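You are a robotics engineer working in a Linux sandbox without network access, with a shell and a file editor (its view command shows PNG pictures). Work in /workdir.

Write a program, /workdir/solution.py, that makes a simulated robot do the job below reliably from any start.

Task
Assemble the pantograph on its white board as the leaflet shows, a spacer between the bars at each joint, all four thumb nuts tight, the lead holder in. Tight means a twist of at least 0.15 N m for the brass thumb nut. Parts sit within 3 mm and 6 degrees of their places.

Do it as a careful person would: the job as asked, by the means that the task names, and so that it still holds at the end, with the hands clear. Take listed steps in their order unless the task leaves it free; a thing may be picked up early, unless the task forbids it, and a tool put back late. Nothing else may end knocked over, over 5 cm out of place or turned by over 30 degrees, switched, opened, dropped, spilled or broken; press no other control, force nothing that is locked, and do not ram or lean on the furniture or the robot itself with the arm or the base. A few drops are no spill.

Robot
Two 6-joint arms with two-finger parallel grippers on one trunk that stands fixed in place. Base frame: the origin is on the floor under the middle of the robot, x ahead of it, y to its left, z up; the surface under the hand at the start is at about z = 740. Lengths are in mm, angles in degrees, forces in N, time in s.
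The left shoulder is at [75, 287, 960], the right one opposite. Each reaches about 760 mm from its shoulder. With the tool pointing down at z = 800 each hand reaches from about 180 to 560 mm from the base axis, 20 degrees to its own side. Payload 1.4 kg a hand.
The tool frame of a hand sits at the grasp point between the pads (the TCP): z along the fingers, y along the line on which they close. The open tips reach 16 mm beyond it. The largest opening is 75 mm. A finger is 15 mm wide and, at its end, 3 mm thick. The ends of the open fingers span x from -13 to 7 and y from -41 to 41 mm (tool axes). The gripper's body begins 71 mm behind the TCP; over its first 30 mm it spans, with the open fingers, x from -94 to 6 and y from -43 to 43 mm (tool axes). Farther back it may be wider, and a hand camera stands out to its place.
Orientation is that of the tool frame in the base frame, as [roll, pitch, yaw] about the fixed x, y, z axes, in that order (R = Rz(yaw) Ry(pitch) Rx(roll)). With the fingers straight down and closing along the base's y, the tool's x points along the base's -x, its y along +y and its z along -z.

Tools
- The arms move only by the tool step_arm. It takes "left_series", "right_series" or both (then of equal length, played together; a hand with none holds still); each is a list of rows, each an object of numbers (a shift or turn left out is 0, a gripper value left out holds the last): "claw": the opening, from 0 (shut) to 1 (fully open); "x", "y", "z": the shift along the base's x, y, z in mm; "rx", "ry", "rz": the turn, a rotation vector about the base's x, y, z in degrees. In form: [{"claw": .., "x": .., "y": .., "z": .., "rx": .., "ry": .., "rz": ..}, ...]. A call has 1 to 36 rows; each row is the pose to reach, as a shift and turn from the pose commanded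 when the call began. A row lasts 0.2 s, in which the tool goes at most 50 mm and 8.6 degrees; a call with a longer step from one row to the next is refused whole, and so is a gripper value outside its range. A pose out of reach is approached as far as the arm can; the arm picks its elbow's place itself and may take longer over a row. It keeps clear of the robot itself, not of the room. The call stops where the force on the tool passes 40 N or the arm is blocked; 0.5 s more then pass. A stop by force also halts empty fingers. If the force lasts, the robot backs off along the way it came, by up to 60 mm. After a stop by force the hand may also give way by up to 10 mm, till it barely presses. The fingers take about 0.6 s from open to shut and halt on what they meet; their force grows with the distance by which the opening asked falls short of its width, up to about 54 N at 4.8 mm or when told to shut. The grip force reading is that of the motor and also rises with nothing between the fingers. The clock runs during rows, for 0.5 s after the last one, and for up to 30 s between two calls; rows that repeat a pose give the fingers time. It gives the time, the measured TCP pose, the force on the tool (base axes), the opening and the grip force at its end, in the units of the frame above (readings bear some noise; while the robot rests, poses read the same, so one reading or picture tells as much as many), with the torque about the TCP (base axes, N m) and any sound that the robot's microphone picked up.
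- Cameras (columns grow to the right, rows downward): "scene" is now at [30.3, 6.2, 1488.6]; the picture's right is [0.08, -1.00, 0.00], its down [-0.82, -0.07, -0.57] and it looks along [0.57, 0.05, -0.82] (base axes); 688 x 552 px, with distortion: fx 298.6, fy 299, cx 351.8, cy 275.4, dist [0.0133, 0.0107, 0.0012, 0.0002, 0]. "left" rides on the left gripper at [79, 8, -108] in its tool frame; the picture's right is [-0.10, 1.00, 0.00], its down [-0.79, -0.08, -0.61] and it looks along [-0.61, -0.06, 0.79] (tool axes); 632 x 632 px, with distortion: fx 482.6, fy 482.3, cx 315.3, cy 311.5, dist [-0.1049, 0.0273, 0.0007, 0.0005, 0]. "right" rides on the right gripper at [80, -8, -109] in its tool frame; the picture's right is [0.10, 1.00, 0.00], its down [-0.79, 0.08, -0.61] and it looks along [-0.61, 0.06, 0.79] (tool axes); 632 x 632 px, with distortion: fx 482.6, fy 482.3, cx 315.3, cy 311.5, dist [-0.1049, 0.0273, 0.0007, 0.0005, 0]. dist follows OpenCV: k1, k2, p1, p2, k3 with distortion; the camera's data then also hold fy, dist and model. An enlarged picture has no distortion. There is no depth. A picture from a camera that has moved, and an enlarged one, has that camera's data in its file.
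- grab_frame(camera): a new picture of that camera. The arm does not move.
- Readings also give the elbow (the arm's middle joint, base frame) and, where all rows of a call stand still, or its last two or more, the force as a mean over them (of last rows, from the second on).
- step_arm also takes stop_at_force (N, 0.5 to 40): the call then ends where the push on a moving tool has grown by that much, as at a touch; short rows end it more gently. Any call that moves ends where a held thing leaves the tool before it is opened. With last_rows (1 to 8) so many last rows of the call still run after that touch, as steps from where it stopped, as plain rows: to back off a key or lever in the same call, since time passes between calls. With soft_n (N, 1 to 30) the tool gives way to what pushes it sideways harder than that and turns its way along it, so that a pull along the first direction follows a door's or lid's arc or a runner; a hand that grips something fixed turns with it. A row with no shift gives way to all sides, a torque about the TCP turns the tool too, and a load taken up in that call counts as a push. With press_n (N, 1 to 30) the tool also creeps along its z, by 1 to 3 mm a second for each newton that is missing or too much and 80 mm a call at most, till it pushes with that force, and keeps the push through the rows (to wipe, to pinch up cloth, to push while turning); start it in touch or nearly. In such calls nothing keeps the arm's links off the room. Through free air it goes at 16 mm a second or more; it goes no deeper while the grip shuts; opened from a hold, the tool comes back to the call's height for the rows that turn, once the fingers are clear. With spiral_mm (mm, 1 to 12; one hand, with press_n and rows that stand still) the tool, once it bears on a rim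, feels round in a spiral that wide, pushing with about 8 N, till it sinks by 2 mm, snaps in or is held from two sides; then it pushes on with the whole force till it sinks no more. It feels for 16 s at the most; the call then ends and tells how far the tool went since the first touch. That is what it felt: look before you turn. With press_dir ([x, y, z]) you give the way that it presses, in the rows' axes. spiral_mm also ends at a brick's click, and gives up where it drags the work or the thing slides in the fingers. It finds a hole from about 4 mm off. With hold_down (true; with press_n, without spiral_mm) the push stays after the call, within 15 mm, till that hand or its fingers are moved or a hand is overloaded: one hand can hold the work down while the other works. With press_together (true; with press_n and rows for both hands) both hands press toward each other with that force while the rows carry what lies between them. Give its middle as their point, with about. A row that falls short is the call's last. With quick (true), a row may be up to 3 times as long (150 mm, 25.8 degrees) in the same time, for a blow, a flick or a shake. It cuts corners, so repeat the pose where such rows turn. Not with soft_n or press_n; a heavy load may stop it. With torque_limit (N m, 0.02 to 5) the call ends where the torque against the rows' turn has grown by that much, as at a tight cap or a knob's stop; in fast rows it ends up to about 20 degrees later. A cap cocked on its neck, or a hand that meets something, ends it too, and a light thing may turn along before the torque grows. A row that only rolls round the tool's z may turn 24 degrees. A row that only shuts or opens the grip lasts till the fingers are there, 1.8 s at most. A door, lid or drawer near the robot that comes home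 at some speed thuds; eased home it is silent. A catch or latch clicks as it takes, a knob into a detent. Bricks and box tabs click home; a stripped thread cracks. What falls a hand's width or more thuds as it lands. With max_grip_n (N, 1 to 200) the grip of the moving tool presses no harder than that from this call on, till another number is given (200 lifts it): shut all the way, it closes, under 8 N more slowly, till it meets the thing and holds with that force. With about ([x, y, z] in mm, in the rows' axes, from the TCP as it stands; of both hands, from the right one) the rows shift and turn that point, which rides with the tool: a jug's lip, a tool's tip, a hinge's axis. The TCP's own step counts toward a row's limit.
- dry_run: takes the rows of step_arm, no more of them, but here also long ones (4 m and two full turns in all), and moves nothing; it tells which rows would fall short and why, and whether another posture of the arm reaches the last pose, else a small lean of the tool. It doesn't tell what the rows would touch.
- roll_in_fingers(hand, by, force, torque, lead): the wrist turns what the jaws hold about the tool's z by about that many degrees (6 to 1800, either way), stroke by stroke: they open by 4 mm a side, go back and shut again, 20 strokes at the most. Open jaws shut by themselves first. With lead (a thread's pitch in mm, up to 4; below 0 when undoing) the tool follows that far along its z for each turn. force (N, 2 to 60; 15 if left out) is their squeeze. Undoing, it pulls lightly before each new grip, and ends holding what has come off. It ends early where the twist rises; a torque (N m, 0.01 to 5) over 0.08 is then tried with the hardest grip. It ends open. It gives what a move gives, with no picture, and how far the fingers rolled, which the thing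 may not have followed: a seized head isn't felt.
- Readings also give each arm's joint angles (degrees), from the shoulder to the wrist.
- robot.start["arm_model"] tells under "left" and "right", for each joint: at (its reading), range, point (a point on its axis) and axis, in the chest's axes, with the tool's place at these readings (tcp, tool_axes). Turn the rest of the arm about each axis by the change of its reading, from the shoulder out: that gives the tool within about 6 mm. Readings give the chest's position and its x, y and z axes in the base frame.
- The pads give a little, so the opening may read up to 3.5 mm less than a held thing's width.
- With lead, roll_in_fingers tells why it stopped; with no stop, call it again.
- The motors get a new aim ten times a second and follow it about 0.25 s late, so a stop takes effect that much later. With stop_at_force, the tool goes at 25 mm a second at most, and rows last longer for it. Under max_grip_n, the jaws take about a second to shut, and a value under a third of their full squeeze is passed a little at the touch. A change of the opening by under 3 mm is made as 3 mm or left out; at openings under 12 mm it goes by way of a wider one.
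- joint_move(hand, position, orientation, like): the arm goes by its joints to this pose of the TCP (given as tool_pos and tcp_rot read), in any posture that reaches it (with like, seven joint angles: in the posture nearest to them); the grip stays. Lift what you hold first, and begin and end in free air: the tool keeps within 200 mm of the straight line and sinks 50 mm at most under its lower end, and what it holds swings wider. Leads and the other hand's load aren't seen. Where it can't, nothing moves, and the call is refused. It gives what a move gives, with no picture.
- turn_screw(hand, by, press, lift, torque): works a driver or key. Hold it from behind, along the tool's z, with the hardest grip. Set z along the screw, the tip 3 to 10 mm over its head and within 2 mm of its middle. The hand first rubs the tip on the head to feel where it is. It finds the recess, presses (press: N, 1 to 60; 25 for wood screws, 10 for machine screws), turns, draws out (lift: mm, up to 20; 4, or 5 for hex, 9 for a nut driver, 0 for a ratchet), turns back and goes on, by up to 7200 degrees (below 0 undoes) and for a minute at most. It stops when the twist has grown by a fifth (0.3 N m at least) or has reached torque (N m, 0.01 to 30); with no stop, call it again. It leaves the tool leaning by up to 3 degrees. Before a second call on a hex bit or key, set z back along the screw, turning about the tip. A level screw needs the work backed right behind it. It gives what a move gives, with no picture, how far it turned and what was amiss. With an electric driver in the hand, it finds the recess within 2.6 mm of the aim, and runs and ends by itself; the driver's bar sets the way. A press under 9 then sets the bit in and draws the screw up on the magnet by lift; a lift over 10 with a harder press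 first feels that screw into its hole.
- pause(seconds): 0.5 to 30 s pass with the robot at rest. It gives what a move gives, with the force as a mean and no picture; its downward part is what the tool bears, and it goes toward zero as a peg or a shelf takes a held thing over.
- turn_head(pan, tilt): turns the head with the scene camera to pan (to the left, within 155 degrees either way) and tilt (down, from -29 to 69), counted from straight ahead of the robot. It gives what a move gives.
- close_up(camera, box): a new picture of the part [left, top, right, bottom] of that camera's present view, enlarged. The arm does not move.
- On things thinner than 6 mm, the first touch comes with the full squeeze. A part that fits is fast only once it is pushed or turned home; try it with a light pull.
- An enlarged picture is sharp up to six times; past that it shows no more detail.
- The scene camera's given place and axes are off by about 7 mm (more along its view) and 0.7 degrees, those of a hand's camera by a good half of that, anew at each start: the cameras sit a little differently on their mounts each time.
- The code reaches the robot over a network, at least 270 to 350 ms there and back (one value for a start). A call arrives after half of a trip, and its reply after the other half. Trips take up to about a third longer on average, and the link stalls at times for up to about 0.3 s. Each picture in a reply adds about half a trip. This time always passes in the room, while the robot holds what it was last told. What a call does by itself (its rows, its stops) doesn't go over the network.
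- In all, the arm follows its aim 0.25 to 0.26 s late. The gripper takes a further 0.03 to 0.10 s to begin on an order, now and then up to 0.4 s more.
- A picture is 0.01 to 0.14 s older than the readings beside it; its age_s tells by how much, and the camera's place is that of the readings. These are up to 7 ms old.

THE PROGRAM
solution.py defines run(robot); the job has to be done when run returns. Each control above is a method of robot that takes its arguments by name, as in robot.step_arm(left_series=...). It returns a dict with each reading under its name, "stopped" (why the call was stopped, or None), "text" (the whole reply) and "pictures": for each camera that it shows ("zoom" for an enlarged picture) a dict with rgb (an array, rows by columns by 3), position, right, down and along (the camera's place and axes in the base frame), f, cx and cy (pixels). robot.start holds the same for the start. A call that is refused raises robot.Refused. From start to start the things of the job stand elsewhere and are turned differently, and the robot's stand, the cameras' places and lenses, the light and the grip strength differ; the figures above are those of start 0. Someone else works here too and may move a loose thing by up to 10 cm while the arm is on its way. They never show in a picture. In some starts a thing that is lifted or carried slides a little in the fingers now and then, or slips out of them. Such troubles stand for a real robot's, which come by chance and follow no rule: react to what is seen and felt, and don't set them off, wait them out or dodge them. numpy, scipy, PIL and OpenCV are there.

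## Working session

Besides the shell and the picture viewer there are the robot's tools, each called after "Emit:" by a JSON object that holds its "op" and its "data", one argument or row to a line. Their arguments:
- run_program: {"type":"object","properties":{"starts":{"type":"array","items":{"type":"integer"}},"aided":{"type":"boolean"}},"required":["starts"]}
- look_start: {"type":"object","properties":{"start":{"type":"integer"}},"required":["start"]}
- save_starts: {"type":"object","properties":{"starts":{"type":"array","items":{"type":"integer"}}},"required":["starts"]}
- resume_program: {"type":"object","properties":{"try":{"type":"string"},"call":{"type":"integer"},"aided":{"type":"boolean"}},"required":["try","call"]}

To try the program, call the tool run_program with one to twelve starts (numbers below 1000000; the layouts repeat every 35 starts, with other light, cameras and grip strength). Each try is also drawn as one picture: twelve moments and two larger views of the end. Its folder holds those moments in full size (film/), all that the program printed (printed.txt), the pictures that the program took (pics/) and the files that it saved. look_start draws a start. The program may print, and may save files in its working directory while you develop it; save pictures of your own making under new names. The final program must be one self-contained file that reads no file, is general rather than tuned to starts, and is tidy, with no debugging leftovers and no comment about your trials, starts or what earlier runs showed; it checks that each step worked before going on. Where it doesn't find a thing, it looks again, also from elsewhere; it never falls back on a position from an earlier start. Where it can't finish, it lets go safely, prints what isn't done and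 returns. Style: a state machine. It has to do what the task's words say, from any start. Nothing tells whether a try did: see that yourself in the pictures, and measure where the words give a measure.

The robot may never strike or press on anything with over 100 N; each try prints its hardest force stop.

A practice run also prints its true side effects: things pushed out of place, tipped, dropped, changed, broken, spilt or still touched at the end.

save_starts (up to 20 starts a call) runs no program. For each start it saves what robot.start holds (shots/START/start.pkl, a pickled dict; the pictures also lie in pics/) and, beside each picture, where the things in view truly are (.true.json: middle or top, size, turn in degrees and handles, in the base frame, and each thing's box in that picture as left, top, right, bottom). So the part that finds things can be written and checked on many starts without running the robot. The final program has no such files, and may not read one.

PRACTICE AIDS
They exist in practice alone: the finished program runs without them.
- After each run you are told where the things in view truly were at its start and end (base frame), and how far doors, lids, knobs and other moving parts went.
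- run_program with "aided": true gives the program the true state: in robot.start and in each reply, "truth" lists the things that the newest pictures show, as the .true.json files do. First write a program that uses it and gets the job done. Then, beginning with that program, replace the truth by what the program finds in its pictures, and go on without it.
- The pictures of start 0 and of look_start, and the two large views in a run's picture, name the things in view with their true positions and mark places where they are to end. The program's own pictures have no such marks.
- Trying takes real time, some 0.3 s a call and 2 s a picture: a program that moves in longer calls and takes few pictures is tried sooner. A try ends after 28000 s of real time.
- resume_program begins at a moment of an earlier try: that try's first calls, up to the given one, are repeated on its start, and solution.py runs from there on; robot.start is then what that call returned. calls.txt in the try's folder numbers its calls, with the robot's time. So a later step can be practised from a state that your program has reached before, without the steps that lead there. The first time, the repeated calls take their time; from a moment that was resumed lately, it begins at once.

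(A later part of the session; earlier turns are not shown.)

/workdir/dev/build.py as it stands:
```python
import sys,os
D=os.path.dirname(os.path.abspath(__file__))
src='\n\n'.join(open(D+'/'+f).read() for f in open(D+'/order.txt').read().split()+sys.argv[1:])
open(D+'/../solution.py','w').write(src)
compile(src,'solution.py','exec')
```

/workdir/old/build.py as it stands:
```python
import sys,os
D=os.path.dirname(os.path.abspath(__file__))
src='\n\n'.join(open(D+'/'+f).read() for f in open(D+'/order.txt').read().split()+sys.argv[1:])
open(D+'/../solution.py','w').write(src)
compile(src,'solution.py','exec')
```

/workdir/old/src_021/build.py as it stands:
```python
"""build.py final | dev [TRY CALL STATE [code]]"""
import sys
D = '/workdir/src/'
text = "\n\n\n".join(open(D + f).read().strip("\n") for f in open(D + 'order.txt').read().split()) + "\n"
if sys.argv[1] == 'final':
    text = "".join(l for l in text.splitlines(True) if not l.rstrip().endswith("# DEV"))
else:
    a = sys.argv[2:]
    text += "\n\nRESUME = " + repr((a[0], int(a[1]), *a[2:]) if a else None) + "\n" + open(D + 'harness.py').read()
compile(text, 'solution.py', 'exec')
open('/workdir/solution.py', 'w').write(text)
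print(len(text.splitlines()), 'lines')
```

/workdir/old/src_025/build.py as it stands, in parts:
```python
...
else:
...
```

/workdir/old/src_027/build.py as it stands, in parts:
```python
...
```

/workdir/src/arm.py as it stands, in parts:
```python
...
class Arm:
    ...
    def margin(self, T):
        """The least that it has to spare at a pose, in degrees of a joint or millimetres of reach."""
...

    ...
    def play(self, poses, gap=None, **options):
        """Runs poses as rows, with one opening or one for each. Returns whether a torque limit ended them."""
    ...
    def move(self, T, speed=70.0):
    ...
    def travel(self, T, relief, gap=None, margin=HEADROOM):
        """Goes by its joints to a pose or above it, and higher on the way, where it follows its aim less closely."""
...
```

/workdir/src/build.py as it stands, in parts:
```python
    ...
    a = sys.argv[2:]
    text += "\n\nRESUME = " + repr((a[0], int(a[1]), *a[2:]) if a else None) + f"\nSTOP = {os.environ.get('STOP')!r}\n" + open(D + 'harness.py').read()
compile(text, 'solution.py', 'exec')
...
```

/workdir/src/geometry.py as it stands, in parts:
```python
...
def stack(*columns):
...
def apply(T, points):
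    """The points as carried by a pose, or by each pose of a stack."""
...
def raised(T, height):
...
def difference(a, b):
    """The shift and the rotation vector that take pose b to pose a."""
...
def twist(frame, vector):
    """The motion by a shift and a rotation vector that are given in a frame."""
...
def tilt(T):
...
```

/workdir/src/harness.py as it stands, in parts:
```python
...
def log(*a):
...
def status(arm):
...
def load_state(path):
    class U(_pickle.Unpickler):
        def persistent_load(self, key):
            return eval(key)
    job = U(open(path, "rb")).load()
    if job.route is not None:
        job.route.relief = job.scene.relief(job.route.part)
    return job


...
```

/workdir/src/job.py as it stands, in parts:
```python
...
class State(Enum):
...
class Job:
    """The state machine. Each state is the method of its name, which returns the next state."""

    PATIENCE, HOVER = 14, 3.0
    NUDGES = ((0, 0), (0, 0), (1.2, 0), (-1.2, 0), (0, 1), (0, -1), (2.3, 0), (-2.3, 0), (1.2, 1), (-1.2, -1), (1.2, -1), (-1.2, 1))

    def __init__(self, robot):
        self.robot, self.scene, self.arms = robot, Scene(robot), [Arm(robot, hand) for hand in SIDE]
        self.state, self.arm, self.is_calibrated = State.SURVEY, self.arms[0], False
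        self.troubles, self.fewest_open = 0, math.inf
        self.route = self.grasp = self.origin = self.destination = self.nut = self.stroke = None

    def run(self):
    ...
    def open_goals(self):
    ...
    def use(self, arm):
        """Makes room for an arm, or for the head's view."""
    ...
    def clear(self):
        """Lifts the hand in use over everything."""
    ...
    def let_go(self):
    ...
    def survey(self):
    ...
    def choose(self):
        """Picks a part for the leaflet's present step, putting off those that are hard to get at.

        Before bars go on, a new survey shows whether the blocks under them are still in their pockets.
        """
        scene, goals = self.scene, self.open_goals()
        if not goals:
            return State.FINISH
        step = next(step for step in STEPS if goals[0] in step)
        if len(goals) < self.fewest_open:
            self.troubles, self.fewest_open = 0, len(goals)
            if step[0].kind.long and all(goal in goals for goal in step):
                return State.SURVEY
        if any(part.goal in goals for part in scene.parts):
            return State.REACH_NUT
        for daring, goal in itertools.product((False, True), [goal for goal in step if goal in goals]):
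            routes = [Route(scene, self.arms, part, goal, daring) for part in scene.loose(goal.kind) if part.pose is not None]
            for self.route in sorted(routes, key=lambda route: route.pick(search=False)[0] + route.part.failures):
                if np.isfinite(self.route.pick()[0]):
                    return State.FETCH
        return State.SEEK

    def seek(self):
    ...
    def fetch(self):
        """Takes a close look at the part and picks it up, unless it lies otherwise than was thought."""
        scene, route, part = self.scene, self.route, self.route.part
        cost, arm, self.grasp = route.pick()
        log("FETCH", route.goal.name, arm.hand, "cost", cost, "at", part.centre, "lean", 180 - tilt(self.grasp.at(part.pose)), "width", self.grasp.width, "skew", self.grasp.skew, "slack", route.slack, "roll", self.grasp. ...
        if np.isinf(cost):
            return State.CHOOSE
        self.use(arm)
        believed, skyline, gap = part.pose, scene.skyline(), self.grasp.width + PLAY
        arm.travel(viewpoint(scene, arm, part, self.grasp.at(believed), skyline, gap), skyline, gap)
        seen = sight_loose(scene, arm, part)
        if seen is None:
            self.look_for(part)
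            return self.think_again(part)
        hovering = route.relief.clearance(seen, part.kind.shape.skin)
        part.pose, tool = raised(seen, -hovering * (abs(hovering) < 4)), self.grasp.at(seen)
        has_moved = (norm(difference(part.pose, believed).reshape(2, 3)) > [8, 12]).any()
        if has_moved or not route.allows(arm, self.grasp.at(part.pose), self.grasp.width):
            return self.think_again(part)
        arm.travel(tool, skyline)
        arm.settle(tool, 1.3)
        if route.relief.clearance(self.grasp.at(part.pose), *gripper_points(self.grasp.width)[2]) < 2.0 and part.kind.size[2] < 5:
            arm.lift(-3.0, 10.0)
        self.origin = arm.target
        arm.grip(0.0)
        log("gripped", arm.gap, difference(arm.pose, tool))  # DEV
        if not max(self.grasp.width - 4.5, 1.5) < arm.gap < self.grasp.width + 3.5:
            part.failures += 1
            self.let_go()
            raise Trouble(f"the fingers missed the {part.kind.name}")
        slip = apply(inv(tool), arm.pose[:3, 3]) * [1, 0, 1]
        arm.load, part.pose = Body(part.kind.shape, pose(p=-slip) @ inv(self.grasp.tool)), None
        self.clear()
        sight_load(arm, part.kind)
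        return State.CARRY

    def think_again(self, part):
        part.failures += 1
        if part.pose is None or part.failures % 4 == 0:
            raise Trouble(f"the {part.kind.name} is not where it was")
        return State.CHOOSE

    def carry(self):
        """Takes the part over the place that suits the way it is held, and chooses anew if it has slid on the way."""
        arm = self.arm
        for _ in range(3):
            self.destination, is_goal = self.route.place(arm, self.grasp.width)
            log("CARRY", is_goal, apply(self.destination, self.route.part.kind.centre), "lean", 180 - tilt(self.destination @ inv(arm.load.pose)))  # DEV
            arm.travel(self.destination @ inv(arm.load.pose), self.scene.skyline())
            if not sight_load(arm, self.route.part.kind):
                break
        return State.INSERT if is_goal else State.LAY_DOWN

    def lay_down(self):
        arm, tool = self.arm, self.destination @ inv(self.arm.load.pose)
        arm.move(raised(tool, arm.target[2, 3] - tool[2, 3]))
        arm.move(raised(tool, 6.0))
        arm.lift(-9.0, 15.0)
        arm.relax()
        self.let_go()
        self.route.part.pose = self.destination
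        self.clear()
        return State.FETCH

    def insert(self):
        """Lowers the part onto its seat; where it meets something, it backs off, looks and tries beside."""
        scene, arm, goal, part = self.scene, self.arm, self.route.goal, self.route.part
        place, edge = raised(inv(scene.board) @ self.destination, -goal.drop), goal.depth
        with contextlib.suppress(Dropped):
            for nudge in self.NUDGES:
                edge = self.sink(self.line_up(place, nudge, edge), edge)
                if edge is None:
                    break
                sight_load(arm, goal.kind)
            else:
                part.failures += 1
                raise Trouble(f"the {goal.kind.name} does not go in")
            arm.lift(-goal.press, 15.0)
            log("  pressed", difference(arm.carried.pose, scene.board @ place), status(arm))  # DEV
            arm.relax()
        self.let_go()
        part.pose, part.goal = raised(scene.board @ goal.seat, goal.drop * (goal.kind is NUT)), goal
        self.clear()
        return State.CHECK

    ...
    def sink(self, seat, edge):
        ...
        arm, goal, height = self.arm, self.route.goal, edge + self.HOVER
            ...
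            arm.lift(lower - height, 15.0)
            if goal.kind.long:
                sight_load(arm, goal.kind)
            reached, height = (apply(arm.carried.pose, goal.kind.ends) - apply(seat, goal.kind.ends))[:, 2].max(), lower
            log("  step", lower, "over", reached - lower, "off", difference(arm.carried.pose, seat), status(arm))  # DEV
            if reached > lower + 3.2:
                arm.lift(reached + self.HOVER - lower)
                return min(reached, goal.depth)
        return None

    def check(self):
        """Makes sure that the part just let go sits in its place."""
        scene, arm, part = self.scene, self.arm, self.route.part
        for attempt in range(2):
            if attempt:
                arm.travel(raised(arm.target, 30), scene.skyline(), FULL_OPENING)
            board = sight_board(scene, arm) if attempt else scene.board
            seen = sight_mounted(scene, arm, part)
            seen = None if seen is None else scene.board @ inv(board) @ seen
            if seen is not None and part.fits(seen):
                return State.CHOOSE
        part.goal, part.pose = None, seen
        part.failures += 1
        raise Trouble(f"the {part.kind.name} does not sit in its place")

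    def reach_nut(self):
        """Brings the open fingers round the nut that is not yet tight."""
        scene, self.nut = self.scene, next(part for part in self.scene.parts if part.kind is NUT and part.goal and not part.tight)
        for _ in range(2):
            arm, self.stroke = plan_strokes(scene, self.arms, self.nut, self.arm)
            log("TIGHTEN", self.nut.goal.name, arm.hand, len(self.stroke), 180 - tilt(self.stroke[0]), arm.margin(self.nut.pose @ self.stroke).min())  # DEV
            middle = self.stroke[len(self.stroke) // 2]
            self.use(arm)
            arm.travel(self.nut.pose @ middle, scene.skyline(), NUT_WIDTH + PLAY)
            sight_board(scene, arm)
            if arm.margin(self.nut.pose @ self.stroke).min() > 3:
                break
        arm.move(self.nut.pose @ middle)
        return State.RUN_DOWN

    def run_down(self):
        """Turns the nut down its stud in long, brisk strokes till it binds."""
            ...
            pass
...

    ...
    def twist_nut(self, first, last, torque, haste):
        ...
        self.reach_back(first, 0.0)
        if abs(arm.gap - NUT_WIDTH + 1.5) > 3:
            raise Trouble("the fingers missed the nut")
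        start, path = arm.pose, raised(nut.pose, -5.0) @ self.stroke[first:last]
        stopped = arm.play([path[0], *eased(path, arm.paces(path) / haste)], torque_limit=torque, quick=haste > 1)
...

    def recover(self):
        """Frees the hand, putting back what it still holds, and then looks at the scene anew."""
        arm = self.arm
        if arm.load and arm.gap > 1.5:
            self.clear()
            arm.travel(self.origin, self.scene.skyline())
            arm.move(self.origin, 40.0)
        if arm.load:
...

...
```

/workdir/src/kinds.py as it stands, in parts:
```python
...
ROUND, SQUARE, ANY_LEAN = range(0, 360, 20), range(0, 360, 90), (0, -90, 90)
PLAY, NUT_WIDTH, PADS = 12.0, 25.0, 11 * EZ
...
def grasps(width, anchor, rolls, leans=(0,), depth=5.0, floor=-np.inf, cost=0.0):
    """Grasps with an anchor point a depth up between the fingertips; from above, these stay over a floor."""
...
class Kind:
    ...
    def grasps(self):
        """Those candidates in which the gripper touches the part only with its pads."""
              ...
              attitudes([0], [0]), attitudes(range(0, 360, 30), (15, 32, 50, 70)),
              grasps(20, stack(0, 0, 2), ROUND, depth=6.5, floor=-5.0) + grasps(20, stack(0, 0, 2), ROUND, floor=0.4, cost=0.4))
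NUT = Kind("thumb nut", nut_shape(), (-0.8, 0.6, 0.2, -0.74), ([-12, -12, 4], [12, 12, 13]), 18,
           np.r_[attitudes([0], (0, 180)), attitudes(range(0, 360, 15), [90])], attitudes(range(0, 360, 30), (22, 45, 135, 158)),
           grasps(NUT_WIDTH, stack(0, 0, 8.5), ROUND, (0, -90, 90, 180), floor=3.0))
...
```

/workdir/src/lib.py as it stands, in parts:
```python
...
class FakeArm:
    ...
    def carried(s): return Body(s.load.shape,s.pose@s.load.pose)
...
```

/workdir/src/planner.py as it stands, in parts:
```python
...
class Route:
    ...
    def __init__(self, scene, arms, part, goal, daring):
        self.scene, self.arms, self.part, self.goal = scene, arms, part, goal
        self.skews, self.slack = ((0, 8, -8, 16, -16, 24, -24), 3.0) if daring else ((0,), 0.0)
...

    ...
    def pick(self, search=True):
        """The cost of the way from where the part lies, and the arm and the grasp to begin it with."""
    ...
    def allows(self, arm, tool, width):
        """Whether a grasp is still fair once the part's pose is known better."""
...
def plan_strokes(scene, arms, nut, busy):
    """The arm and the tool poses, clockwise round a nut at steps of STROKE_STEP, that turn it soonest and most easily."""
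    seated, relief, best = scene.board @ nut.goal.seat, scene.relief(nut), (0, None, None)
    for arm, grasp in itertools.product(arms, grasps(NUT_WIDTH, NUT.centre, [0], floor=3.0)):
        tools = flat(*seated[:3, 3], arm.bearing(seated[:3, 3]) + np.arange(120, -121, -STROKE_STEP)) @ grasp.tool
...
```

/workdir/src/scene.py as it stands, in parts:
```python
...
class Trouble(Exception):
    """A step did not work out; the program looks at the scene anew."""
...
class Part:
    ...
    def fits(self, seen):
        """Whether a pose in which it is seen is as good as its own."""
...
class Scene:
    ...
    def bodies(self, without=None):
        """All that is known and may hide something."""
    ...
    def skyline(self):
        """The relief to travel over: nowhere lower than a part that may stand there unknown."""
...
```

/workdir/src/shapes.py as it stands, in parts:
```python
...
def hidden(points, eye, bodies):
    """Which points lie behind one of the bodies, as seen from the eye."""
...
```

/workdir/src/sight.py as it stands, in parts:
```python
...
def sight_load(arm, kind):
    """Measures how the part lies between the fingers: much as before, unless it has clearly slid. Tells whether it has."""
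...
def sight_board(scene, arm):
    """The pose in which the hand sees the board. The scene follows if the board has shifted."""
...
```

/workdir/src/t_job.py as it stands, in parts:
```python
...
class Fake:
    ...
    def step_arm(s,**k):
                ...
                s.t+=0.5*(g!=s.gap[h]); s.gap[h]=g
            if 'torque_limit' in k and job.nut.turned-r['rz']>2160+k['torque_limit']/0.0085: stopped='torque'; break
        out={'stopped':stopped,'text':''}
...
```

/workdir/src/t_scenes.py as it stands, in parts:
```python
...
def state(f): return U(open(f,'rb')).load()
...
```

```bash
cd /workdir; python3 - <<'EOF'
def rep(f,a,b):
    s=open('src/'+f).read(); assert s.count(a)==1,(f,a,s.count(a)); open('src/'+f,'w').write(s.replace(a,b))
rep('kinds.py','grasps(20, stack(0, 0, 2), ROUND, depth=6.5, floor=-5.0) + grasps(20, stack(0, 0, 2), ROUND, floor=0.4, cost=0.4))',
 'grasps(20, stack(0, 0, 2), ROUND, depth=5.5, floor=-3.5) + grasps(20, stack(0, 0, 2), ROUND, floor=0.4, cost=6.0))')
rep('planner.py','grasps(NUT_WIDTH, NUT.centre, [0], floor=3.0)):','grasps(NUT_WIDTH, NUT.centre, [0], floor=(5.0, 7.0, 3.0)[nut.failures % 3])):')
rep('job.py','''        if abs(arm.gap - NUT_WIDTH + 1.5) > 3:
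''','''        if abs(arm.gap - NUT_WIDTH + 1.5) > 3:
            nut.failures += 1
''')
rep('job.py','''            if goal.kind.long:
                sight_load(arm, goal.kind)
            reached, height = (apply(arm.carried.pose, goal.kind.ends) - apply(seat, goal.kind.ends))[:, 2].max(), lower
''','''            if goal.kind.long:
                sight_load(arm, goal.kind)
            elif self.height_over(seat) > lower + self.STUCK:
                log("  wiggle", lower, "over", self.height_over(seat) - lower, "off", difference(arm.carried.pose, seat), status(arm))  # DEV
                self.wiggle(seat)
            reached, height = self.height_over(seat), lower
''')
rep('job.py','if reached > lower + 3.2:','if reached > lower + self.STUCK:')
rep('job.py','''        return None

    def check(self):''','''        return None

    def height_over(self, seat):
        ends = self.route.goal.kind.ends
        return (apply(self.arm.carried.pose, ends) - apply(seat, ends))[:, 2].max()

    def wiggle(self, seat):
        """Turns the part to and fro on its seat, as far as the hand has room."""
        arm = self.arm
        tools = twist(seat, stack(0, 0, -1.5, 0, 0, self.WIGGLE)) @ arm.target
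        arm.play([*(tool for tool in tools if self.route.allows(arm, tool, self.grasp.width)), arm.target])

    def check(self):''')
rep('job.py','''    PATIENCE, HOVER = 14, 3.0
''','''    PATIENCE, HOVER, STUCK = 14, 3.0, 3.2
    WIGGLE = (2, 4, 6, 6, 3, 0, -3, -6, -6, -4, -2, 0)
''')
EOF
grep -n "== INSERT\|FETCH " runs/027_start70/log.txt | head -12 | cut -c1-200;  grep -n "== INSERT" runs/027_start79/log.txt | head -5; grep -n "== INSERT" runs/027_start74/log.txt | sed -n 12,18p; python3 src/st_insert.py 027 3
STOP=CHOOSE python3 src/build.py dev 027_start97 142 INSERT
```

```text
77:[66 175s] == FETCH real 385 cpu 59
78:[66 175s] FETCH green pencil socket in the pencil pocket right cost 1.27 at [ 645.4 -308.6  763. ] lean 35.16 width 14 skew 0 slack 0.0 roll -0.0 margin 27.65
92:[76 200s] == INSERT real 421 cpu 64
132:[103 235s] == FETCH real 485 cpu 69
133:[103 235s] FETCH red tracer pivot in the tracer pocket right cost 1.17 at [ 622.8 -252.4  758. ] lean 35.08 width 6 skew 0 slack 0.0 roll -0.0 margin 38.06
146:[112 253s] == INSERT real 513 cpu 70
163:[123 268s] == FETCH real 544 cpu 76
164:[123 268s] FETCH black pivot in the top pocket right cost 12.69 at [ 634.4 -385.   750. ] lean 44.08 width 20 skew 0 slack 0.0 roll -0.0 margin 22.81
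178:[139 306s] == FETCH real 589 cpu 77
179:[139 306s] FETCH black pivot in the top pocket left cost 7.05 at [376.1  68.1 750. ] lean 10.0 width 20 skew 0 slack 0.0 roll 0.0 margin 57.58
193:[156 344s] == FETCH real 636 cpu 79
194:[156 344s] FETCH black pivot in the top pocket left cost 2.86 at [474.2 169.5 766. ] lean 42.0 width 6 skew 0 slack 0.0 roll 0.0 margin 20.45
90:[76 200s] == INSERT real 408 cpu 61
121:[97 236s] == INSERT real 468 cpu 66
155:[120 277s] == INSERT real 530 cpu 70
236:[181 387s] == INSERT real 704 cpu 82
286:[222 471s] == INSERT real 808 cpu 91
529:[388 708s] == INSERT real 1226 cpu 119
582:[433 786s] == INSERT real 1372 cpu 129
663:[489 867s] == INSERT real 1657 cpu 144
836:[655 1254s] == INSERT real 3157 cpu 179
894:[724 1466s] == INSERT real 3806 cpu 186
961:[810 1719s] == INSERT real 4427 cpu 191
1016:[868 1909s] == INSERT real 4854 cpu 198
green pencil socket 12 tries [0, 10, 2] mean dt 18 lines 4.1
red tracer pivot 12 tries [0, 11, 1] mean dt 18 lines 3.8
black pivot 37 tries [0, 32, 2, 0, 1, 0, 0, 0, 0, 1, 0, 0, 1] mean dt 26 lines 6.2
long brown bar 12 tries [0, 12] mean dt 27 lines 4.0
short pale bar 24 tries [0, 24] mean dt 26 lines 4.0
spacer 48 tries [0, 48] mean dt 20 lines 4.2
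long blue bar 12 tries [0, 11, 0, 1] mean dt 29 lines 5.2
thumb nut 48 tries [0, 37, 8, 0, 2, 0, 0, 0, 1] mean dt 23 lines 5.2
lead holder 12 tries [0, 12] mean dt 27 lines 4.1
70 232 black pivot in the right pocket right w 6 lean 40 tries 9 dt 110 [3.4, 3.92, 3.53, 4.0, 4.38, 3.76, 3.33, 4.08, 2.47] [ 1.   2.7 -0.4  0.2 -0.2  0.1]
74 433 long blue bar from top to pencil left w 22 lean 24 tries 3 dt 61 [0.73, 1.13, 3.5, 3.46, 2.17] [ 1.2 -1.1  1.5  0.3 -0.1  0. ]
74 489 thumb nut on the top joint left w 25.0 lean 44 tries 8 dt 112 [4.92, 5.33, 6.17, 4.97, 4.08, 6.53, 6.11, -0.24] [-1.2  0.8  5.5  0.  -0.1 -0.1]
78 439 thumb nut on the top joint left w 25.0 lean 28 tries 4 dt 50 [6.04, 5.71, 5.92, 1.14] [-1.8  1.1  5.7  0.2  0.  -0.2]
79 120 black pivot in the top pocket right w 6 lean 48 tries 4 dt 50 [3.99, 3.55, 3.32, 2.77] [ 0.2  0.5  2.6  0.1 -0.4 -0.2]
83 459 thumb nut on the top joint left w 25.0 lean 40 tries 4 dt 51 [5.16, 5.17, 5.91, 0.49] [-1.8  0.5  6.  -0.1  0.  -0. ]
97 142 black pivot in the top pocket right w 6 lean 44 tries 12 dt 167 [3.98, 3.73, 4.07, 4.31, 4.43, 4.27, 3.96, 4.61, 4.05, 4.05, 3.9, 4.89] 
2145 lines
```

Emit:
{"op": "resume_program", "data": {
  "try": "027_start97",
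  "call": 142,
  "aided": true
}}

```text
start 97: the program ran to its end; ended at 326 s after 14 calls; force stops 0; side effects: none; picture: runs/028_start97/film.png
truly, at the start (base frame, mm): pantograph board middle [480.0, 96.0, 763.0], turned -84.0 degrees; long brown bar middle [503.0, 375.0, 764.0], turned 0.0 degrees; short pale bar middle [503.0, 435.0, 764.0], turned 0.0 degrees; long blue bar middle [503.0, 493.0, 764.0], turned 0.0 degrees; short pale bar middle [503.0, 317.0, 764.0], turned 0.0 degrees; black pivot middle [690.0, -175.0, 750.0], turned 156.0 degrees; white spacer middle [478.0, -125.0, 759.0], turned -90.0 degrees; black pivot middle [513.0, -211.0, 772.0], turned -163.0 degrees; white spacer middle [478.0, -180.0, 759.0], turned -90.0 degrees; black pivot middle [685.0, -121.0, 750.0], turned -118.0 degrees; white spacer middle [478.0, -235.0, 759.0], turned -90.0 degrees; red tracer pivot middle [619.0, -181.0, 772.0], turned -159.0 degrees; white spacer middle [478.0, -290.0, 759.0], turned -90.0 degrees; green pencil socket middle [508.0, -327.0, 769.0], turned 158.0 degrees; orange lead holder middle [620.0, -235.0, 803.0], turned -90.0 degrees; brass thumb nut middle [398.0, -125.0, 755.0], turned -90.0 degrees
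truly, at the end (base frame, mm): pantograph board middle [480.0, 96.0, 763.0], turned -84.0 degrees; long brown bar middle [503.0, 375.0, 764.0], turned 0.0 degrees; short pale bar middle [503.0, 435.0, 764.0], turned 0.0 degrees; long blue bar middle [503.0, 493.0, 764.0], turned 0.0 degrees; short pale bar middle [503.0, 317.0, 764.0], turned 0.0 degrees; black pivot middle [690.0, -175.0, 750.0], turned 156.0 degrees; white spacer middle [478.0, -125.0, 759.0], turned -90.0 degrees; black pivot middle [576.0, 106.0, 773.0], turned -84.0 degrees; white spacer middle [478.0, -180.0, 759.0], turned -90.0 degrees; red tracer pivot middle [397.0, 87.0, 773.0], turned -83.0 degrees; green pencil socket middle [410.0, -34.0, 770.0], turned -174.0 degrees; orange lead holder middle [620.0, -235.0, 803.0], turned -90.0 degrees; brass thumb nut middle [398.0, -125.0, 755.0], turned -90.0 degrees; pantograph leaflet middle [783.0, 95.0, 873.0], turned -90.0 degrees; bar board middle [503.0, 405.0, 750.0], turned -90.0 degrees; pivot board middle [503.0, -215.0, 765.0], turned -90.0 degrees
```

```bash
cd /workdir; grep -v "search\|board" runs/028_start97/log.txt | cut -c1-220; STOP=CHOOSE python3 src/build.py dev 027_start70 232 INSERT
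```

```text
[142 304s] {'OPENBLAS_NUM_THREADS': '1', 'OMP_NUM_THREADS': '1'} 2
[142 304s] == INSERT real 0 cpu 1
[143 304s]   line (0, 0) 6.0 [[2.3, -1.8, 47.9], [2.3, -1.8, 47.9]] [-0.2  0.3 -0.7]
[145 308s]   line (0, 0) 6.0 [[-1.1, 1.9, -2.2], [-1.1, 1.9, -2.2]] [0.2 0.  0.4]
[147 311s]   line (0, 0) 6.0 [[-1.5, -0.0, 0.6], [-1.5, -0.0, 0.6]] [-0.3  0.1  0.5]
[149 314s]   line (0, 0) 6.0 [[-0.5, -0.5, -0.7], [-0.5, -0.5, -0.7]] [-0.  -0.2 -0.1]
[150 317s]   wiggle 0.0 over 3.64 off [ 1.   1.8  3.6  0.4 -0.6  0. ] F[-1.0, -0.4, 1.8] T[0.0, 0.01, 0.0] gap 4.0
[151 320s]   step 0.0 over 1.82 off [ 1.5  1.9  1.8  0.9 -0.7 -0.6] F[1.7, 1.6, -1.8] T[0.04, -0.04, -0.1] gap 4.2
[152 322s]   pressed [ 1.7  1.7  0.4  0.8 -0.5 -0.6] F[-2.9, -1.7, 0.4] T[-0.01, -0.01, -0.06] gap 4.2
[155 326s] == CHECK real 27 cpu 3
[156 326s] mounted black pivot [-0.5  0.6 -0.1 -0.2  0.   0.1] 0.7 346 truth [576.0, 106.0, 773.0] tilt 0 yaw -84.0 d [-0.1  0.7  0.4] mytilt 0.2
[156 326s] == CHOOSE real 29 cpu 3
[156 326s] STOPPED
[156 326s] END ['black pivot in the left pocket', 'black pivot in the right pocket', 'long brown bar from anchor to top', 'short pale bar from tracer to right', 'spacer on the top joint', 'spacer on the left joint', 'spa
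2145 lines
```

Emit:
{"op": "resume_program", "data": {
  "try": "027_start70",
  "call": 232,
  "aided": true
}}

```text
start 70: the program ran to its end; ended at 512 s after 13 calls; force stops 0; side effects: none; picture: runs/029_start70/film.png
truly, at the start (base frame, mm): pantograph board middle [565.0, 92.0, 763.0], turned -95.0 degrees; long brown bar middle [553.0, 375.0, 764.0], turned 0.0 degrees; short pale bar middle [553.0, 435.0, 764.0], turned 0.0 degrees; long blue bar middle [553.0, 493.0, 764.0], turned 0.0 degrees; short pale bar middle [553.0, 317.0, 764.0], turned 0.0 degrees; black pivot middle [652.0, -384.0, 750.0], turned 115.0 degrees; white spacer middle [528.0, -125.0, 759.0], turned -90.0 degrees; black pivot middle [547.0, -333.0, 772.0], turned 102.0 degrees; white spacer middle [528.0, -180.0, 759.0], turned -90.0 degrees; black pivot middle [702.0, -105.0, 772.0], turned -12.0 degrees; white spacer middle [528.0, -235.0, 759.0], turned -90.0 degrees; red tracer pivot middle [631.0, -240.0, 772.0], turned -93.0 degrees; white spacer middle [528.0, -290.0, 759.0], turned -90.0 degrees; green pencil socket middle [654.0, -296.0, 769.0], turned -69.0 degrees; orange lead holder middle [671.0, -235.0, 803.0], turned -90.0 degrees; brass thumb nut middle [448.0, -125.0, 755.0], turned -90.0 degrees
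truly, at the end (base frame, mm): pantograph board middle [565.0, 92.0, 763.0], turned -95.0 degrees; long brown bar middle [553.0, 375.0, 764.0], turned 0.0 degrees; short pale bar middle [553.0, 435.0, 764.0], turned 0.0 degrees; long blue bar middle [553.0, 493.0, 764.0], turned 0.0 degrees; short pale bar middle [553.0, 317.0, 764.0], turned 0.0 degrees; black pivot middle [662.0, 82.0, 773.0], turned -6.0 degrees; white spacer middle [528.0, -125.0, 759.0], turned -90.0 degrees; black pivot middle [567.0, 30.0, 773.0], turned 85.0 degrees; white spacer middle [528.0, -180.0, 759.0], turned -90.0 degrees; black pivot middle [578.0, 152.0, 773.0], turned -4.0 degrees; white spacer middle [528.0, -235.0, 759.0], turned -90.0 degrees; red tracer pivot middle [482.0, 100.0, 773.0], turned -95.0 degrees; green pencil socket middle [471.0, -22.0, 770.0], turned -5.0 degrees; orange lead holder middle [671.0, -235.0, 803.0], turned -90.0 degrees; brass thumb nut middle [448.0, -125.0, 755.0], turned -90.0 degrees; brass thumb nut middle [436.0, -172.0, 755.0], turned -70.0 degrees
```

```bash
cd /workdir; grep -v "search\|board" runs/029_start70/log.txt | cut -c1-220; STOP=REACH_NUT python3 src/build.py dev 027_start74 489 INSERT
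```

```text
[232 494s] {'OPENBLAS_NUM_THREADS': '1', 'OMP_NUM_THREADS': '1'} 2
[232 494s] == INSERT real 0 cpu 2
[233 494s]   line (0, 0) 6.0 [[0.0, -3.3, 45.8], [0.0, -3.3, 45.8]] [ 0.1  0.3 -0.1]
[235 498s]   line (0, 0) 6.0 [[-0.8, 1.7, 0.9], [-0.8, 1.7, 0.9]] [ 0.1 -0.  -0.2]
[237 500s]   line (0, 0) 6.0 [[0.3, 1.0, 0.7], [0.3, 1.0, 0.7]] [ 0.1 -0.1 -0.2]
[239 503s]   line (0, 0) 6.0 [[-0.1, -0.6, 0.0], [-0.1, -0.6, 0.0]] [-0.1  0.   0.1]
[240 506s]   step 0.0 over 2.24 off [ 1.2  2.1  2.2  0.4 -0.5  0.1] F[-1.9, 0.0, 0.8] T[0.01, 0.01, 0.0] gap 4.2
[241 507s]   pressed [ 1.1  2.2  0.4  0.5 -0.6  0.2] F[0.3, 1.6, 1.6] T[-0.08, -0.01, -0.01] gap 4.2
[244 511s] == CHECK real 22 cpu 3
[245 511s] mounted black pivot [ 0.2  0.6 -0.5 -2.5  2.3  0.2] 0.76 343 truth [567.0, 30.0, 773.0] tilt 0 yaw 85.0 d [ 1.   2.1 -0. ] mytilt 3.4
[245 511s] == CHOOSE real 23 cpu 4
[245 511s] STOPPED
[245 511s] END ['long brown bar from anchor to top', 'short pale bar from tracer to right', 'spacer on the top joint', 'spacer on the left joint', 'spacer on the right joint', 'spacer on the tracer joint', 'short pale ba
2145 lines
```

Emit:
{"op": "resume_program", "data": {
  "try": "027_start74",
  "call": 489,
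  "aided": true
}}

```text
start 74: the program ran to its end; ended at 886 s after 12 calls; force stops 0; side effects: none; picture: runs/030_start74/film.png
truly, at the start (base frame, mm): pantograph board middle [569.0, 101.0, 763.0], turned -89.0 degrees; long brown bar middle [553.0, 375.0, 764.0], turned 0.0 degrees; short pale bar middle [553.0, 435.0, 764.0], turned 0.0 degrees; long blue bar middle [553.0, 493.0, 764.0], turned 0.0 degrees; short pale bar middle [553.0, 317.0, 764.0], turned 0.0 degrees; black pivot middle [699.0, -330.0, 772.0], turned -126.0 degrees; white spacer middle [528.0, -125.0, 759.0], turned -90.0 degrees; black pivot middle [567.0, -310.0, 772.0], turned 170.0 degrees; white spacer middle [528.0, -180.0, 759.0], turned -90.0 degrees; black pivot middle [510.0, -54.0, 757.0], turned 166.0 degrees; white spacer middle [528.0, -235.0, 759.0], turned -90.0 degrees; red tracer pivot middle [681.0, -146.0, 772.0], turned -121.0 degrees; white spacer middle [528.0, -290.0, 759.0], turned -90.0 degrees; green pencil socket middle [622.0, -224.0, 769.0], turned 77.0 degrees; orange lead holder middle [670.0, -235.0, 803.0], turned -90.0 degrees; brass thumb nut middle [448.0, -125.0, 755.0], turned -90.0 degrees
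truly, at the end (base frame, mm): pantograph board middle [569.0, 101.0, 763.0], turned -89.0 degrees; long brown bar middle [575.0, 162.0, 771.0], turned -33.0 degrees; short pale bar middle [531.0, 130.0, 781.0], turned 35.0 degrees; long blue bar middle [578.0, 40.0, 781.0], turned -145.0 degrees; short pale bar middle [532.0, 69.0, 771.0], turned -33.0 degrees; white spacer middle [667.0, 103.0, 776.0], turned -69.0 degrees; black pivot middle [667.0, 103.0, 773.0], turned 91.0 degrees; red tracer pivot middle [486.0, 99.0, 773.0], turned -89.0 degrees; green pencil socket middle [489.0, -22.0, 770.0], turned 91.0 degrees; orange lead holder middle [670.0, -235.0, 803.0], turned -90.0 degrees; brass thumb nut middle [667.0, 103.0, 796.0], turned -50.0 degrees; brass thumb nut middle [457.0, -174.0, 755.0], turned -5.0 degrees; brass thumb nut middle [448.0, -235.0, 755.0], turned -90.0 degrees; brass thumb nut middle [448.0, -290.0, 755.0], turned -90.0 degrees; pantograph leaflet middle [841.0, 148.0, 873.0], turned -90.0 degrees; bar board middle [556.0, 404.0, 750.0], turned -90.0 degrees
```

```bash
cd /workdir; grep -v "search\|board" runs/030_start74/log.txt | cut -c1-220
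```

```text
[489 868s] {'OPENBLAS_NUM_THREADS': '1', 'OMP_NUM_THREADS': '1'} 2
[489 868s] == INSERT real 0 cpu 2
[490 868s]   line (0, 0) 13.0 [[-1.4, -1.1, 10.0], [-1.4, -1.1, 10.0]] [-0.2  0.2 -0.4]
[492 871s]   line (0, 0) 13.0 [[1.6, 1.8, 1.9], [1.6, 1.8, 1.9]] [-0.1  0.   0.1]
[494 874s]   line (0, 0) 13.0 [[0.0, 0.7, -0.4], [0.0, 0.7, -0.4]] [-0.1  0.1  0.1]
[495 877s]   wiggle 6.0 over 4.54 off [ 2.5 -0.4 10.5 -0.2 -0.6  0.1] F[-3.0, 1.4, 4.8] T[0.04, 0.04, -0.05] gap 23.5
[496 881s]   step 6.0 over -0.53 off [ 0.   0.1  5.5  0.1  0.  -0.1] F[-1.0, 0.6, 1.9] T[0.04, 0.1, -0.05] gap 23.5
[497 882s]   pressed [-0.1  0.1  5.5  0.1 -0.1 -0.1] F[1.1, 0.2, 2.8] T[0.02, 0.11, -0.04] gap 23.5
[500 886s] == CHECK real 76 cpu 4
[501 886s] mounted thumb nut [-0.3  0.3  1.3  0.  -0.1  0. ] 0.95 299 truth [667.0, 103.0, 796.0] tilt 0 yaw -50.0 d [-1.4  0.   1.8] mytilt 0.1
[501 886s] == CHOOSE real 77 cpu 5
[501 886s] == REACH_NUT real 77 cpu 5
[501 886s] STOPPED
[501 886s] END ['thumb nut on the top joint', 'thumb nut on the left joint', 'thumb nut on the right joint', 'thumb nut on the tracer joint', 'lead holder in the socket']
```

```bash
cd /workdir; python3 - <<'EOF'
def rep(f,a,b,n=1):
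    s=open('src/'+f).read(); assert s.count(a)==n,(f,a,s.count(a)); open('src/'+f,'w').write(s.replace(a,b))
J='job.py'
rep(J,'self.route = self.grasp = self.origin = self.destination = self.nut = self.stroke = None','self.part = self.route = self.grasp = self.origin = self.destination = self.stroke = None')
rep(J,'''                if np.isfinite(self.route.pick()[0]):
                    return State.FETCH
''','''                if np.isfinite(self.route.pick()[0]):
                    self.part = self.route.part
                    return State.FETCH
''')
rep(J,'''        scene, goals = self.scene, self.open_goals()
        if not goals:''','''        scene, goals, self.part = self.scene, self.open_goals(), None
        if not goals:''')
rep(J,'''        if any(part.goal in goals for part in scene.parts):
            return State.REACH_NUT
''','''        self.part = next((part for part in scene.parts if part.goal in goals), None)
        if self.part:
            return State.REACH_NUT
''')
rep(J,'scene, goals, self.part = self.scene, self.open_goals(), None','scene, goals = self.scene, self.open_goals()')
rep(J,'scene, route, part = self.scene, self.route, self.route.part','scene, route, part = self.scene, self.route, self.part')
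rep(J,'''            part.failures += 1
            self.let_go()
''','''            self.let_go()
''')
rep(J,'''        self.clear()
        sight_load(arm, part.kind)
        return State.CARRY
''','''        self.clear()
        covers = [replace(body, margin=4.0) for body in scene.bodies()]
        if hidden(apply(arm.carried.pose, part.kind.core), (arm.pose @ arm.mount)[:3, 3], covers).any():
            arm.travel(raised(arm.target, 45), skyline)
        sight_load(arm, part.kind)
        return State.CARRY
''')
rep(J,'return self.think_again(part)','return self.think_again()',2)
rep(J,'''    def think_again(self, part):
        part.failures += 1
        if part.pose is None or part.failures % 4 == 0:
            raise Trouble(f"the {part.kind.name} is not where it was")
        return State.CHOOSE
''','''    def think_again(self):
        """Plans anew for a part that lies otherwise than was thought; now and then after a new survey."""
        if self.part.pose is None or self.part.failures % 4 == 3:
            raise Trouble(f"the {self.part.kind.name} is not where it was")
        self.part.failures += 1
        return State.CHOOSE
''')
rep(J,'apply(self.destination, self.route.part.kind.centre)','apply(self.destination, self.part.kind.centre)')
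rep(J,'sight_load(arm, self.route.part.kind)','sight_load(arm, self.part.kind)')
rep(J,'self.route.part.pose = self.destination','self.part.pose = self.destination')
rep(J,'scene, arm, goal, part = self.scene, self.arm, self.route.goal, self.route.part','scene, arm, goal, part = self.scene, self.arm, self.route.goal, self.part')
rep(J,'''                part.failures += 1
                raise Trouble(f"the {goal.kind.name} does not go in")''','''                raise Trouble(f"the {goal.kind.name} does not go in")''')
rep(J,'ends = self.route.goal.kind.ends','ends = self.part.kind.ends')
rep(J,'scene, arm, part = self.scene, self.arm, self.route.part','scene, arm, part = self.scene, self.arm, self.part')
rep(J,'''            if seen is not None and part.fits(seen):
                return State.CHOOSE
        part.goal, part.pose = None, seen
        part.failures += 1
''','''            if seen is not None and part.fits(seen):
                part.failures = 0
                return State.CHOOSE
        part.goal, part.pose = None, seen
''')
s=open('src/job.py').read()
a=s.index('    def reach_nut(self):'); b=s.index('    def run_down(self):')
s=s[:a]+'''    def reach_nut(self):
        """Brings the open fingers round the nut that is not yet tight."""
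        scene, nut = self.scene, self.part
        for _ in range(2):
            arm, self.stroke = plan_strokes(scene, self.arms, nut, self.arm)
            log("TIGHTEN", nut.goal.name, arm.hand, len(self.stroke), 180 - tilt(self.stroke[0]), arm.margin(nut.pose @ self.stroke).min())  # DEV
            middle = self.stroke[len(self.stroke) // 2]
            self.use(arm)
            arm.travel(nut.pose @ middle, scene.skyline(), NUT_WIDTH + PLAY)
            sight_board(scene, arm)
            if arm.margin(nut.pose @ self.stroke).min() > 3:
                break
        arm.move(nut.pose @ middle)
        return State.RUN_DOWN

'''+s[b:]
s=s.replace('self.nut','self.part')
open('src/job.py','w').write(s)
rep(J,'''            nut.failures += 1
''','')
rep(J,'''        """Frees the hand, putting back what it still holds, and then looks at the scene anew."""
        arm = self.arm
''','''        """Frees the hand, putting back what it still holds, and then looks at the scene anew."""
        arm = self.arm
        if self.part:
            self.part.failures += 1
        self.part = None
''')
rep('harness.py','''    if job.route is not None:
''','''    if not hasattr(job, "part"):
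        job.part = job.nut if job.state.name in ("RUN_DOWN", "TIGHTEN") else job.route and job.route.part
    if job.route is not None:
''')
rep('t_job.py','job.nut.turned','job.part.turned')
EOF
grep -n "failures" src/job.py src/planner.py; python3 src/build.py dev; (python3 src/t_job.py n 1 3 5 7 > /tmp/a.txt 2>&1 & python3 src/t_job.py n 0 13 17 21 > /tmp/b.txt 2>&1; wait); cat /tmp/a.txt /tmp/b.txt
```

```text
src/job.py:107:            for self.route in sorted(routes, key=lambda route: route.pick(search=False)[0] + route.part.failures):
src/job.py:186:        if self.part.pose is None or self.part.failures % 4 == 3:
src/job.py:188:        self.part.failures += 1
src/job.py:285:                part.failures = 0
src/job.py:358:            self.part.failures += 1
src/planner.py:63:        whims = np.random.default_rng(part.failures).uniform(0, 0.4 * min(part.failures, 4), (len(arms), len(self.grasps)))
src/planner.py:119:    for arm, grasp in itertools.product(arms, grasps(NUT_WIDTH, NUT.centre, [0], floor=(5.0, 7.0, 3.0)[nut.failures % 3])):
2153 lines
1 sim 1220 cpu 53 gre0R1w20m32>0 red0R10w6m40>10 bla0L20w6m54>20 bla1L28w6m19>28 bla6L34w20m56>38+ bla0L10w6m42>10 lon0L0w22m49>0 sho0L1w22m47>0 spa2L20w20m32>20 spa2L28w20m25>28 spa2R20w20m48>20 spa2R10w20m56>10 sho0L1w22m43>0 lon1L1w22m24>0 thu0L20w25m47>20/l136p20m20 thu0L20w25m31>20/l192p0m26 thu0R20w25m32>20/r200p10m12 thu0R10w25m33>10/r200p10m16 lea0R10w12m30>10
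3 sim 1273 cpu 43 gre0R10w20m45>10 red1R35w6m53>35 bla1L20w6m46>20 bla2L41w20m21>32 bla1R35w6m65>35 lon0L10w22m48>10 sho0L10w22m47>10 spa2L28w20m47>28 spa2L28w20m26>28 spa3R35w20m60>35 spa3R35w20m57>35 sho0L10w22m39>10 lon6L10w22m37>10+ lon1L10w22m11>10 thu1L28w25m65>28/l104p28m23 thu0L20w25m38>20/l200p0m21 thu1L28w25m33>28/l192p10m21 thu1R35w25m41>35/l192p0m27 lea1R28w12m30>28
5 sim 1267 cpu 44 gre0R10w20m38>10 red0R10w6m50>10 bla2R40w6m26>40 bla2L42w20m42>32 bla7L46w20m45>32+ bla0L20w6m33>20 lon0L0w22m44>0 sho0L10w22m56>10 spa3L35w20m36>35 spa3R35w20m49>35 spa2R20w20m58>20 spa2R10w20m59>10 sho0L0w22m38>0 lon1L0w22m30>0 thu1L28w25m45>28/l96p28m18 thu1L35w25m36>35/l200p0m20 thu0R20w25m40>20/r200p10m12 thu0R10w25m40>10/r192p10m21 lea0R20w12m42>20
7 sim 1264 cpu 49 gre0R1w14m37>0 red0R20w6m52>20 bla0L10w6m40>10 bla1L35w6m40>35 bla11R28w20m38>28+ bla6L44w6m30>46+ bla0L0w6m52>0 lon0L0w22m47>0 sho0L1w22m47>0 spa2L0w20m35>0 spa2L0w20m29>0 spa2L20w20m36>20 spa2R20w20m48>20 sho0L1w22m39>0 lon2L10w22m30>10 thu0L0w25m45>0/l200p0m21 thu0L0w25m37>0/l192p0m27 thu0L10w25m23>10/l192p0m27 thu1R20w25m32>20/l208p12m29 lea0R10w12m29>10
0 sim 1599 cpu 43 gre1R36w14m34>35 red1R35w6m42>35 bla13R40w20m19>40+ bla7L10w20m52>10+ bla3L42w6m13>48 bla6R52w6m56>52 bla3R48w6m9>48 lon0L20w22m56>20 sho0L20w22m53>20 spa4L44w20m30>44 spa5L48w20m8>48 spa3R35w20m62>35 spa3R35w20m56>35 sho0L20w22m45>20 lon6L20w22m41>20+ lon1R20w22m55>20 thu2L44w25m57>44/l56p48m14 thu1L35w25m26>35/l96p28m22 thu1R35w25m52>35/r80p44m25 thu1R35w25m56>35/l192p10m21 lea1R40w12m26>40
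13 sim 1482 cpu 46 gre1R20w14m32>20 red2R40w6m32>40 bla2L40w6m57>40 bla4R10w6m37>10+ bla0L20w6m57>20 bla17L38w6m7!s-16r6>55+ bla1L28w6m71!s0r0>28 lon0L10w22m36>10 sho0L10w22m40>10 spa3L40w20m43>40 spa3L40w20m19>40 spa3R44w20m59>44 spa3R35w20m69>35 sho0L10w22m22>10 lon7L20w22m18>20+ lon2L28w22m23>28 thu2L40w25m58>40/l72p48m27 thu1L35w25m38>35/l120p20m18 thu1L40w25m31>40/l104p35m26 thu1R35w25m54>35/l200p0m18 lea1R40w12m27>40
17 sim 1311 cpu 58 gre1R12w14m13>12 red7R44w6m21>46+ red1R28w6m33>28 bla1L35w6m37>35 bla4R52w6m66>52 bla10L20w47m37>20+ bla4L38w6m10>52 lon0L0w22m36>0 sho0L0w22m35>0 spa2L10w20m35>10 spa2L20w20m39>20 spa2L28w20m36>28 spa2R28w20m54>28 sho0L10w22m42>10 lon5L10w22m32>10+ lon0L0w22m45>0+ lon0L10w22m44>10 thu0L10w25m50>10/l192p10m20 thu0L0w25m32>0/l192p0m26 thu0L20w25m43>20/l192p0m26 thu1L28w25m38>28/l208p12m27 lea1R20w12m23>20
21 sim 1280 cpu 46 gre0R0w20m36>0 red0R20w6m61>20 bla2R44w6m54>44 bla2R40w6m25>40 bla13R35w6m24!s16r0>35+ bla6L44w6m55!s0r0>46+ bla0L10w6m34!s0r0>10 lon0L0w22m40>0 sho0L0w22m39>0 spa2L28w20m41>28 spa3L35w20m34>35 spa2R20w20m61>20 spa2R20w20m59>20 sho0L0w22m34>0 lon2L0w22m14>0 thu0L20w25m49>20/l120p28m28 thu1L28w25m39>28/l192p0m26 thu0R20w25m43>20/l192p10m21 thu0R20w25m39>20/r208p10m11 lea0R20w12m33>20
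```

```bash
cd /workdir; cp -r src old/src_031; python3 src/build.py dev
```

```text
2153 lines
```

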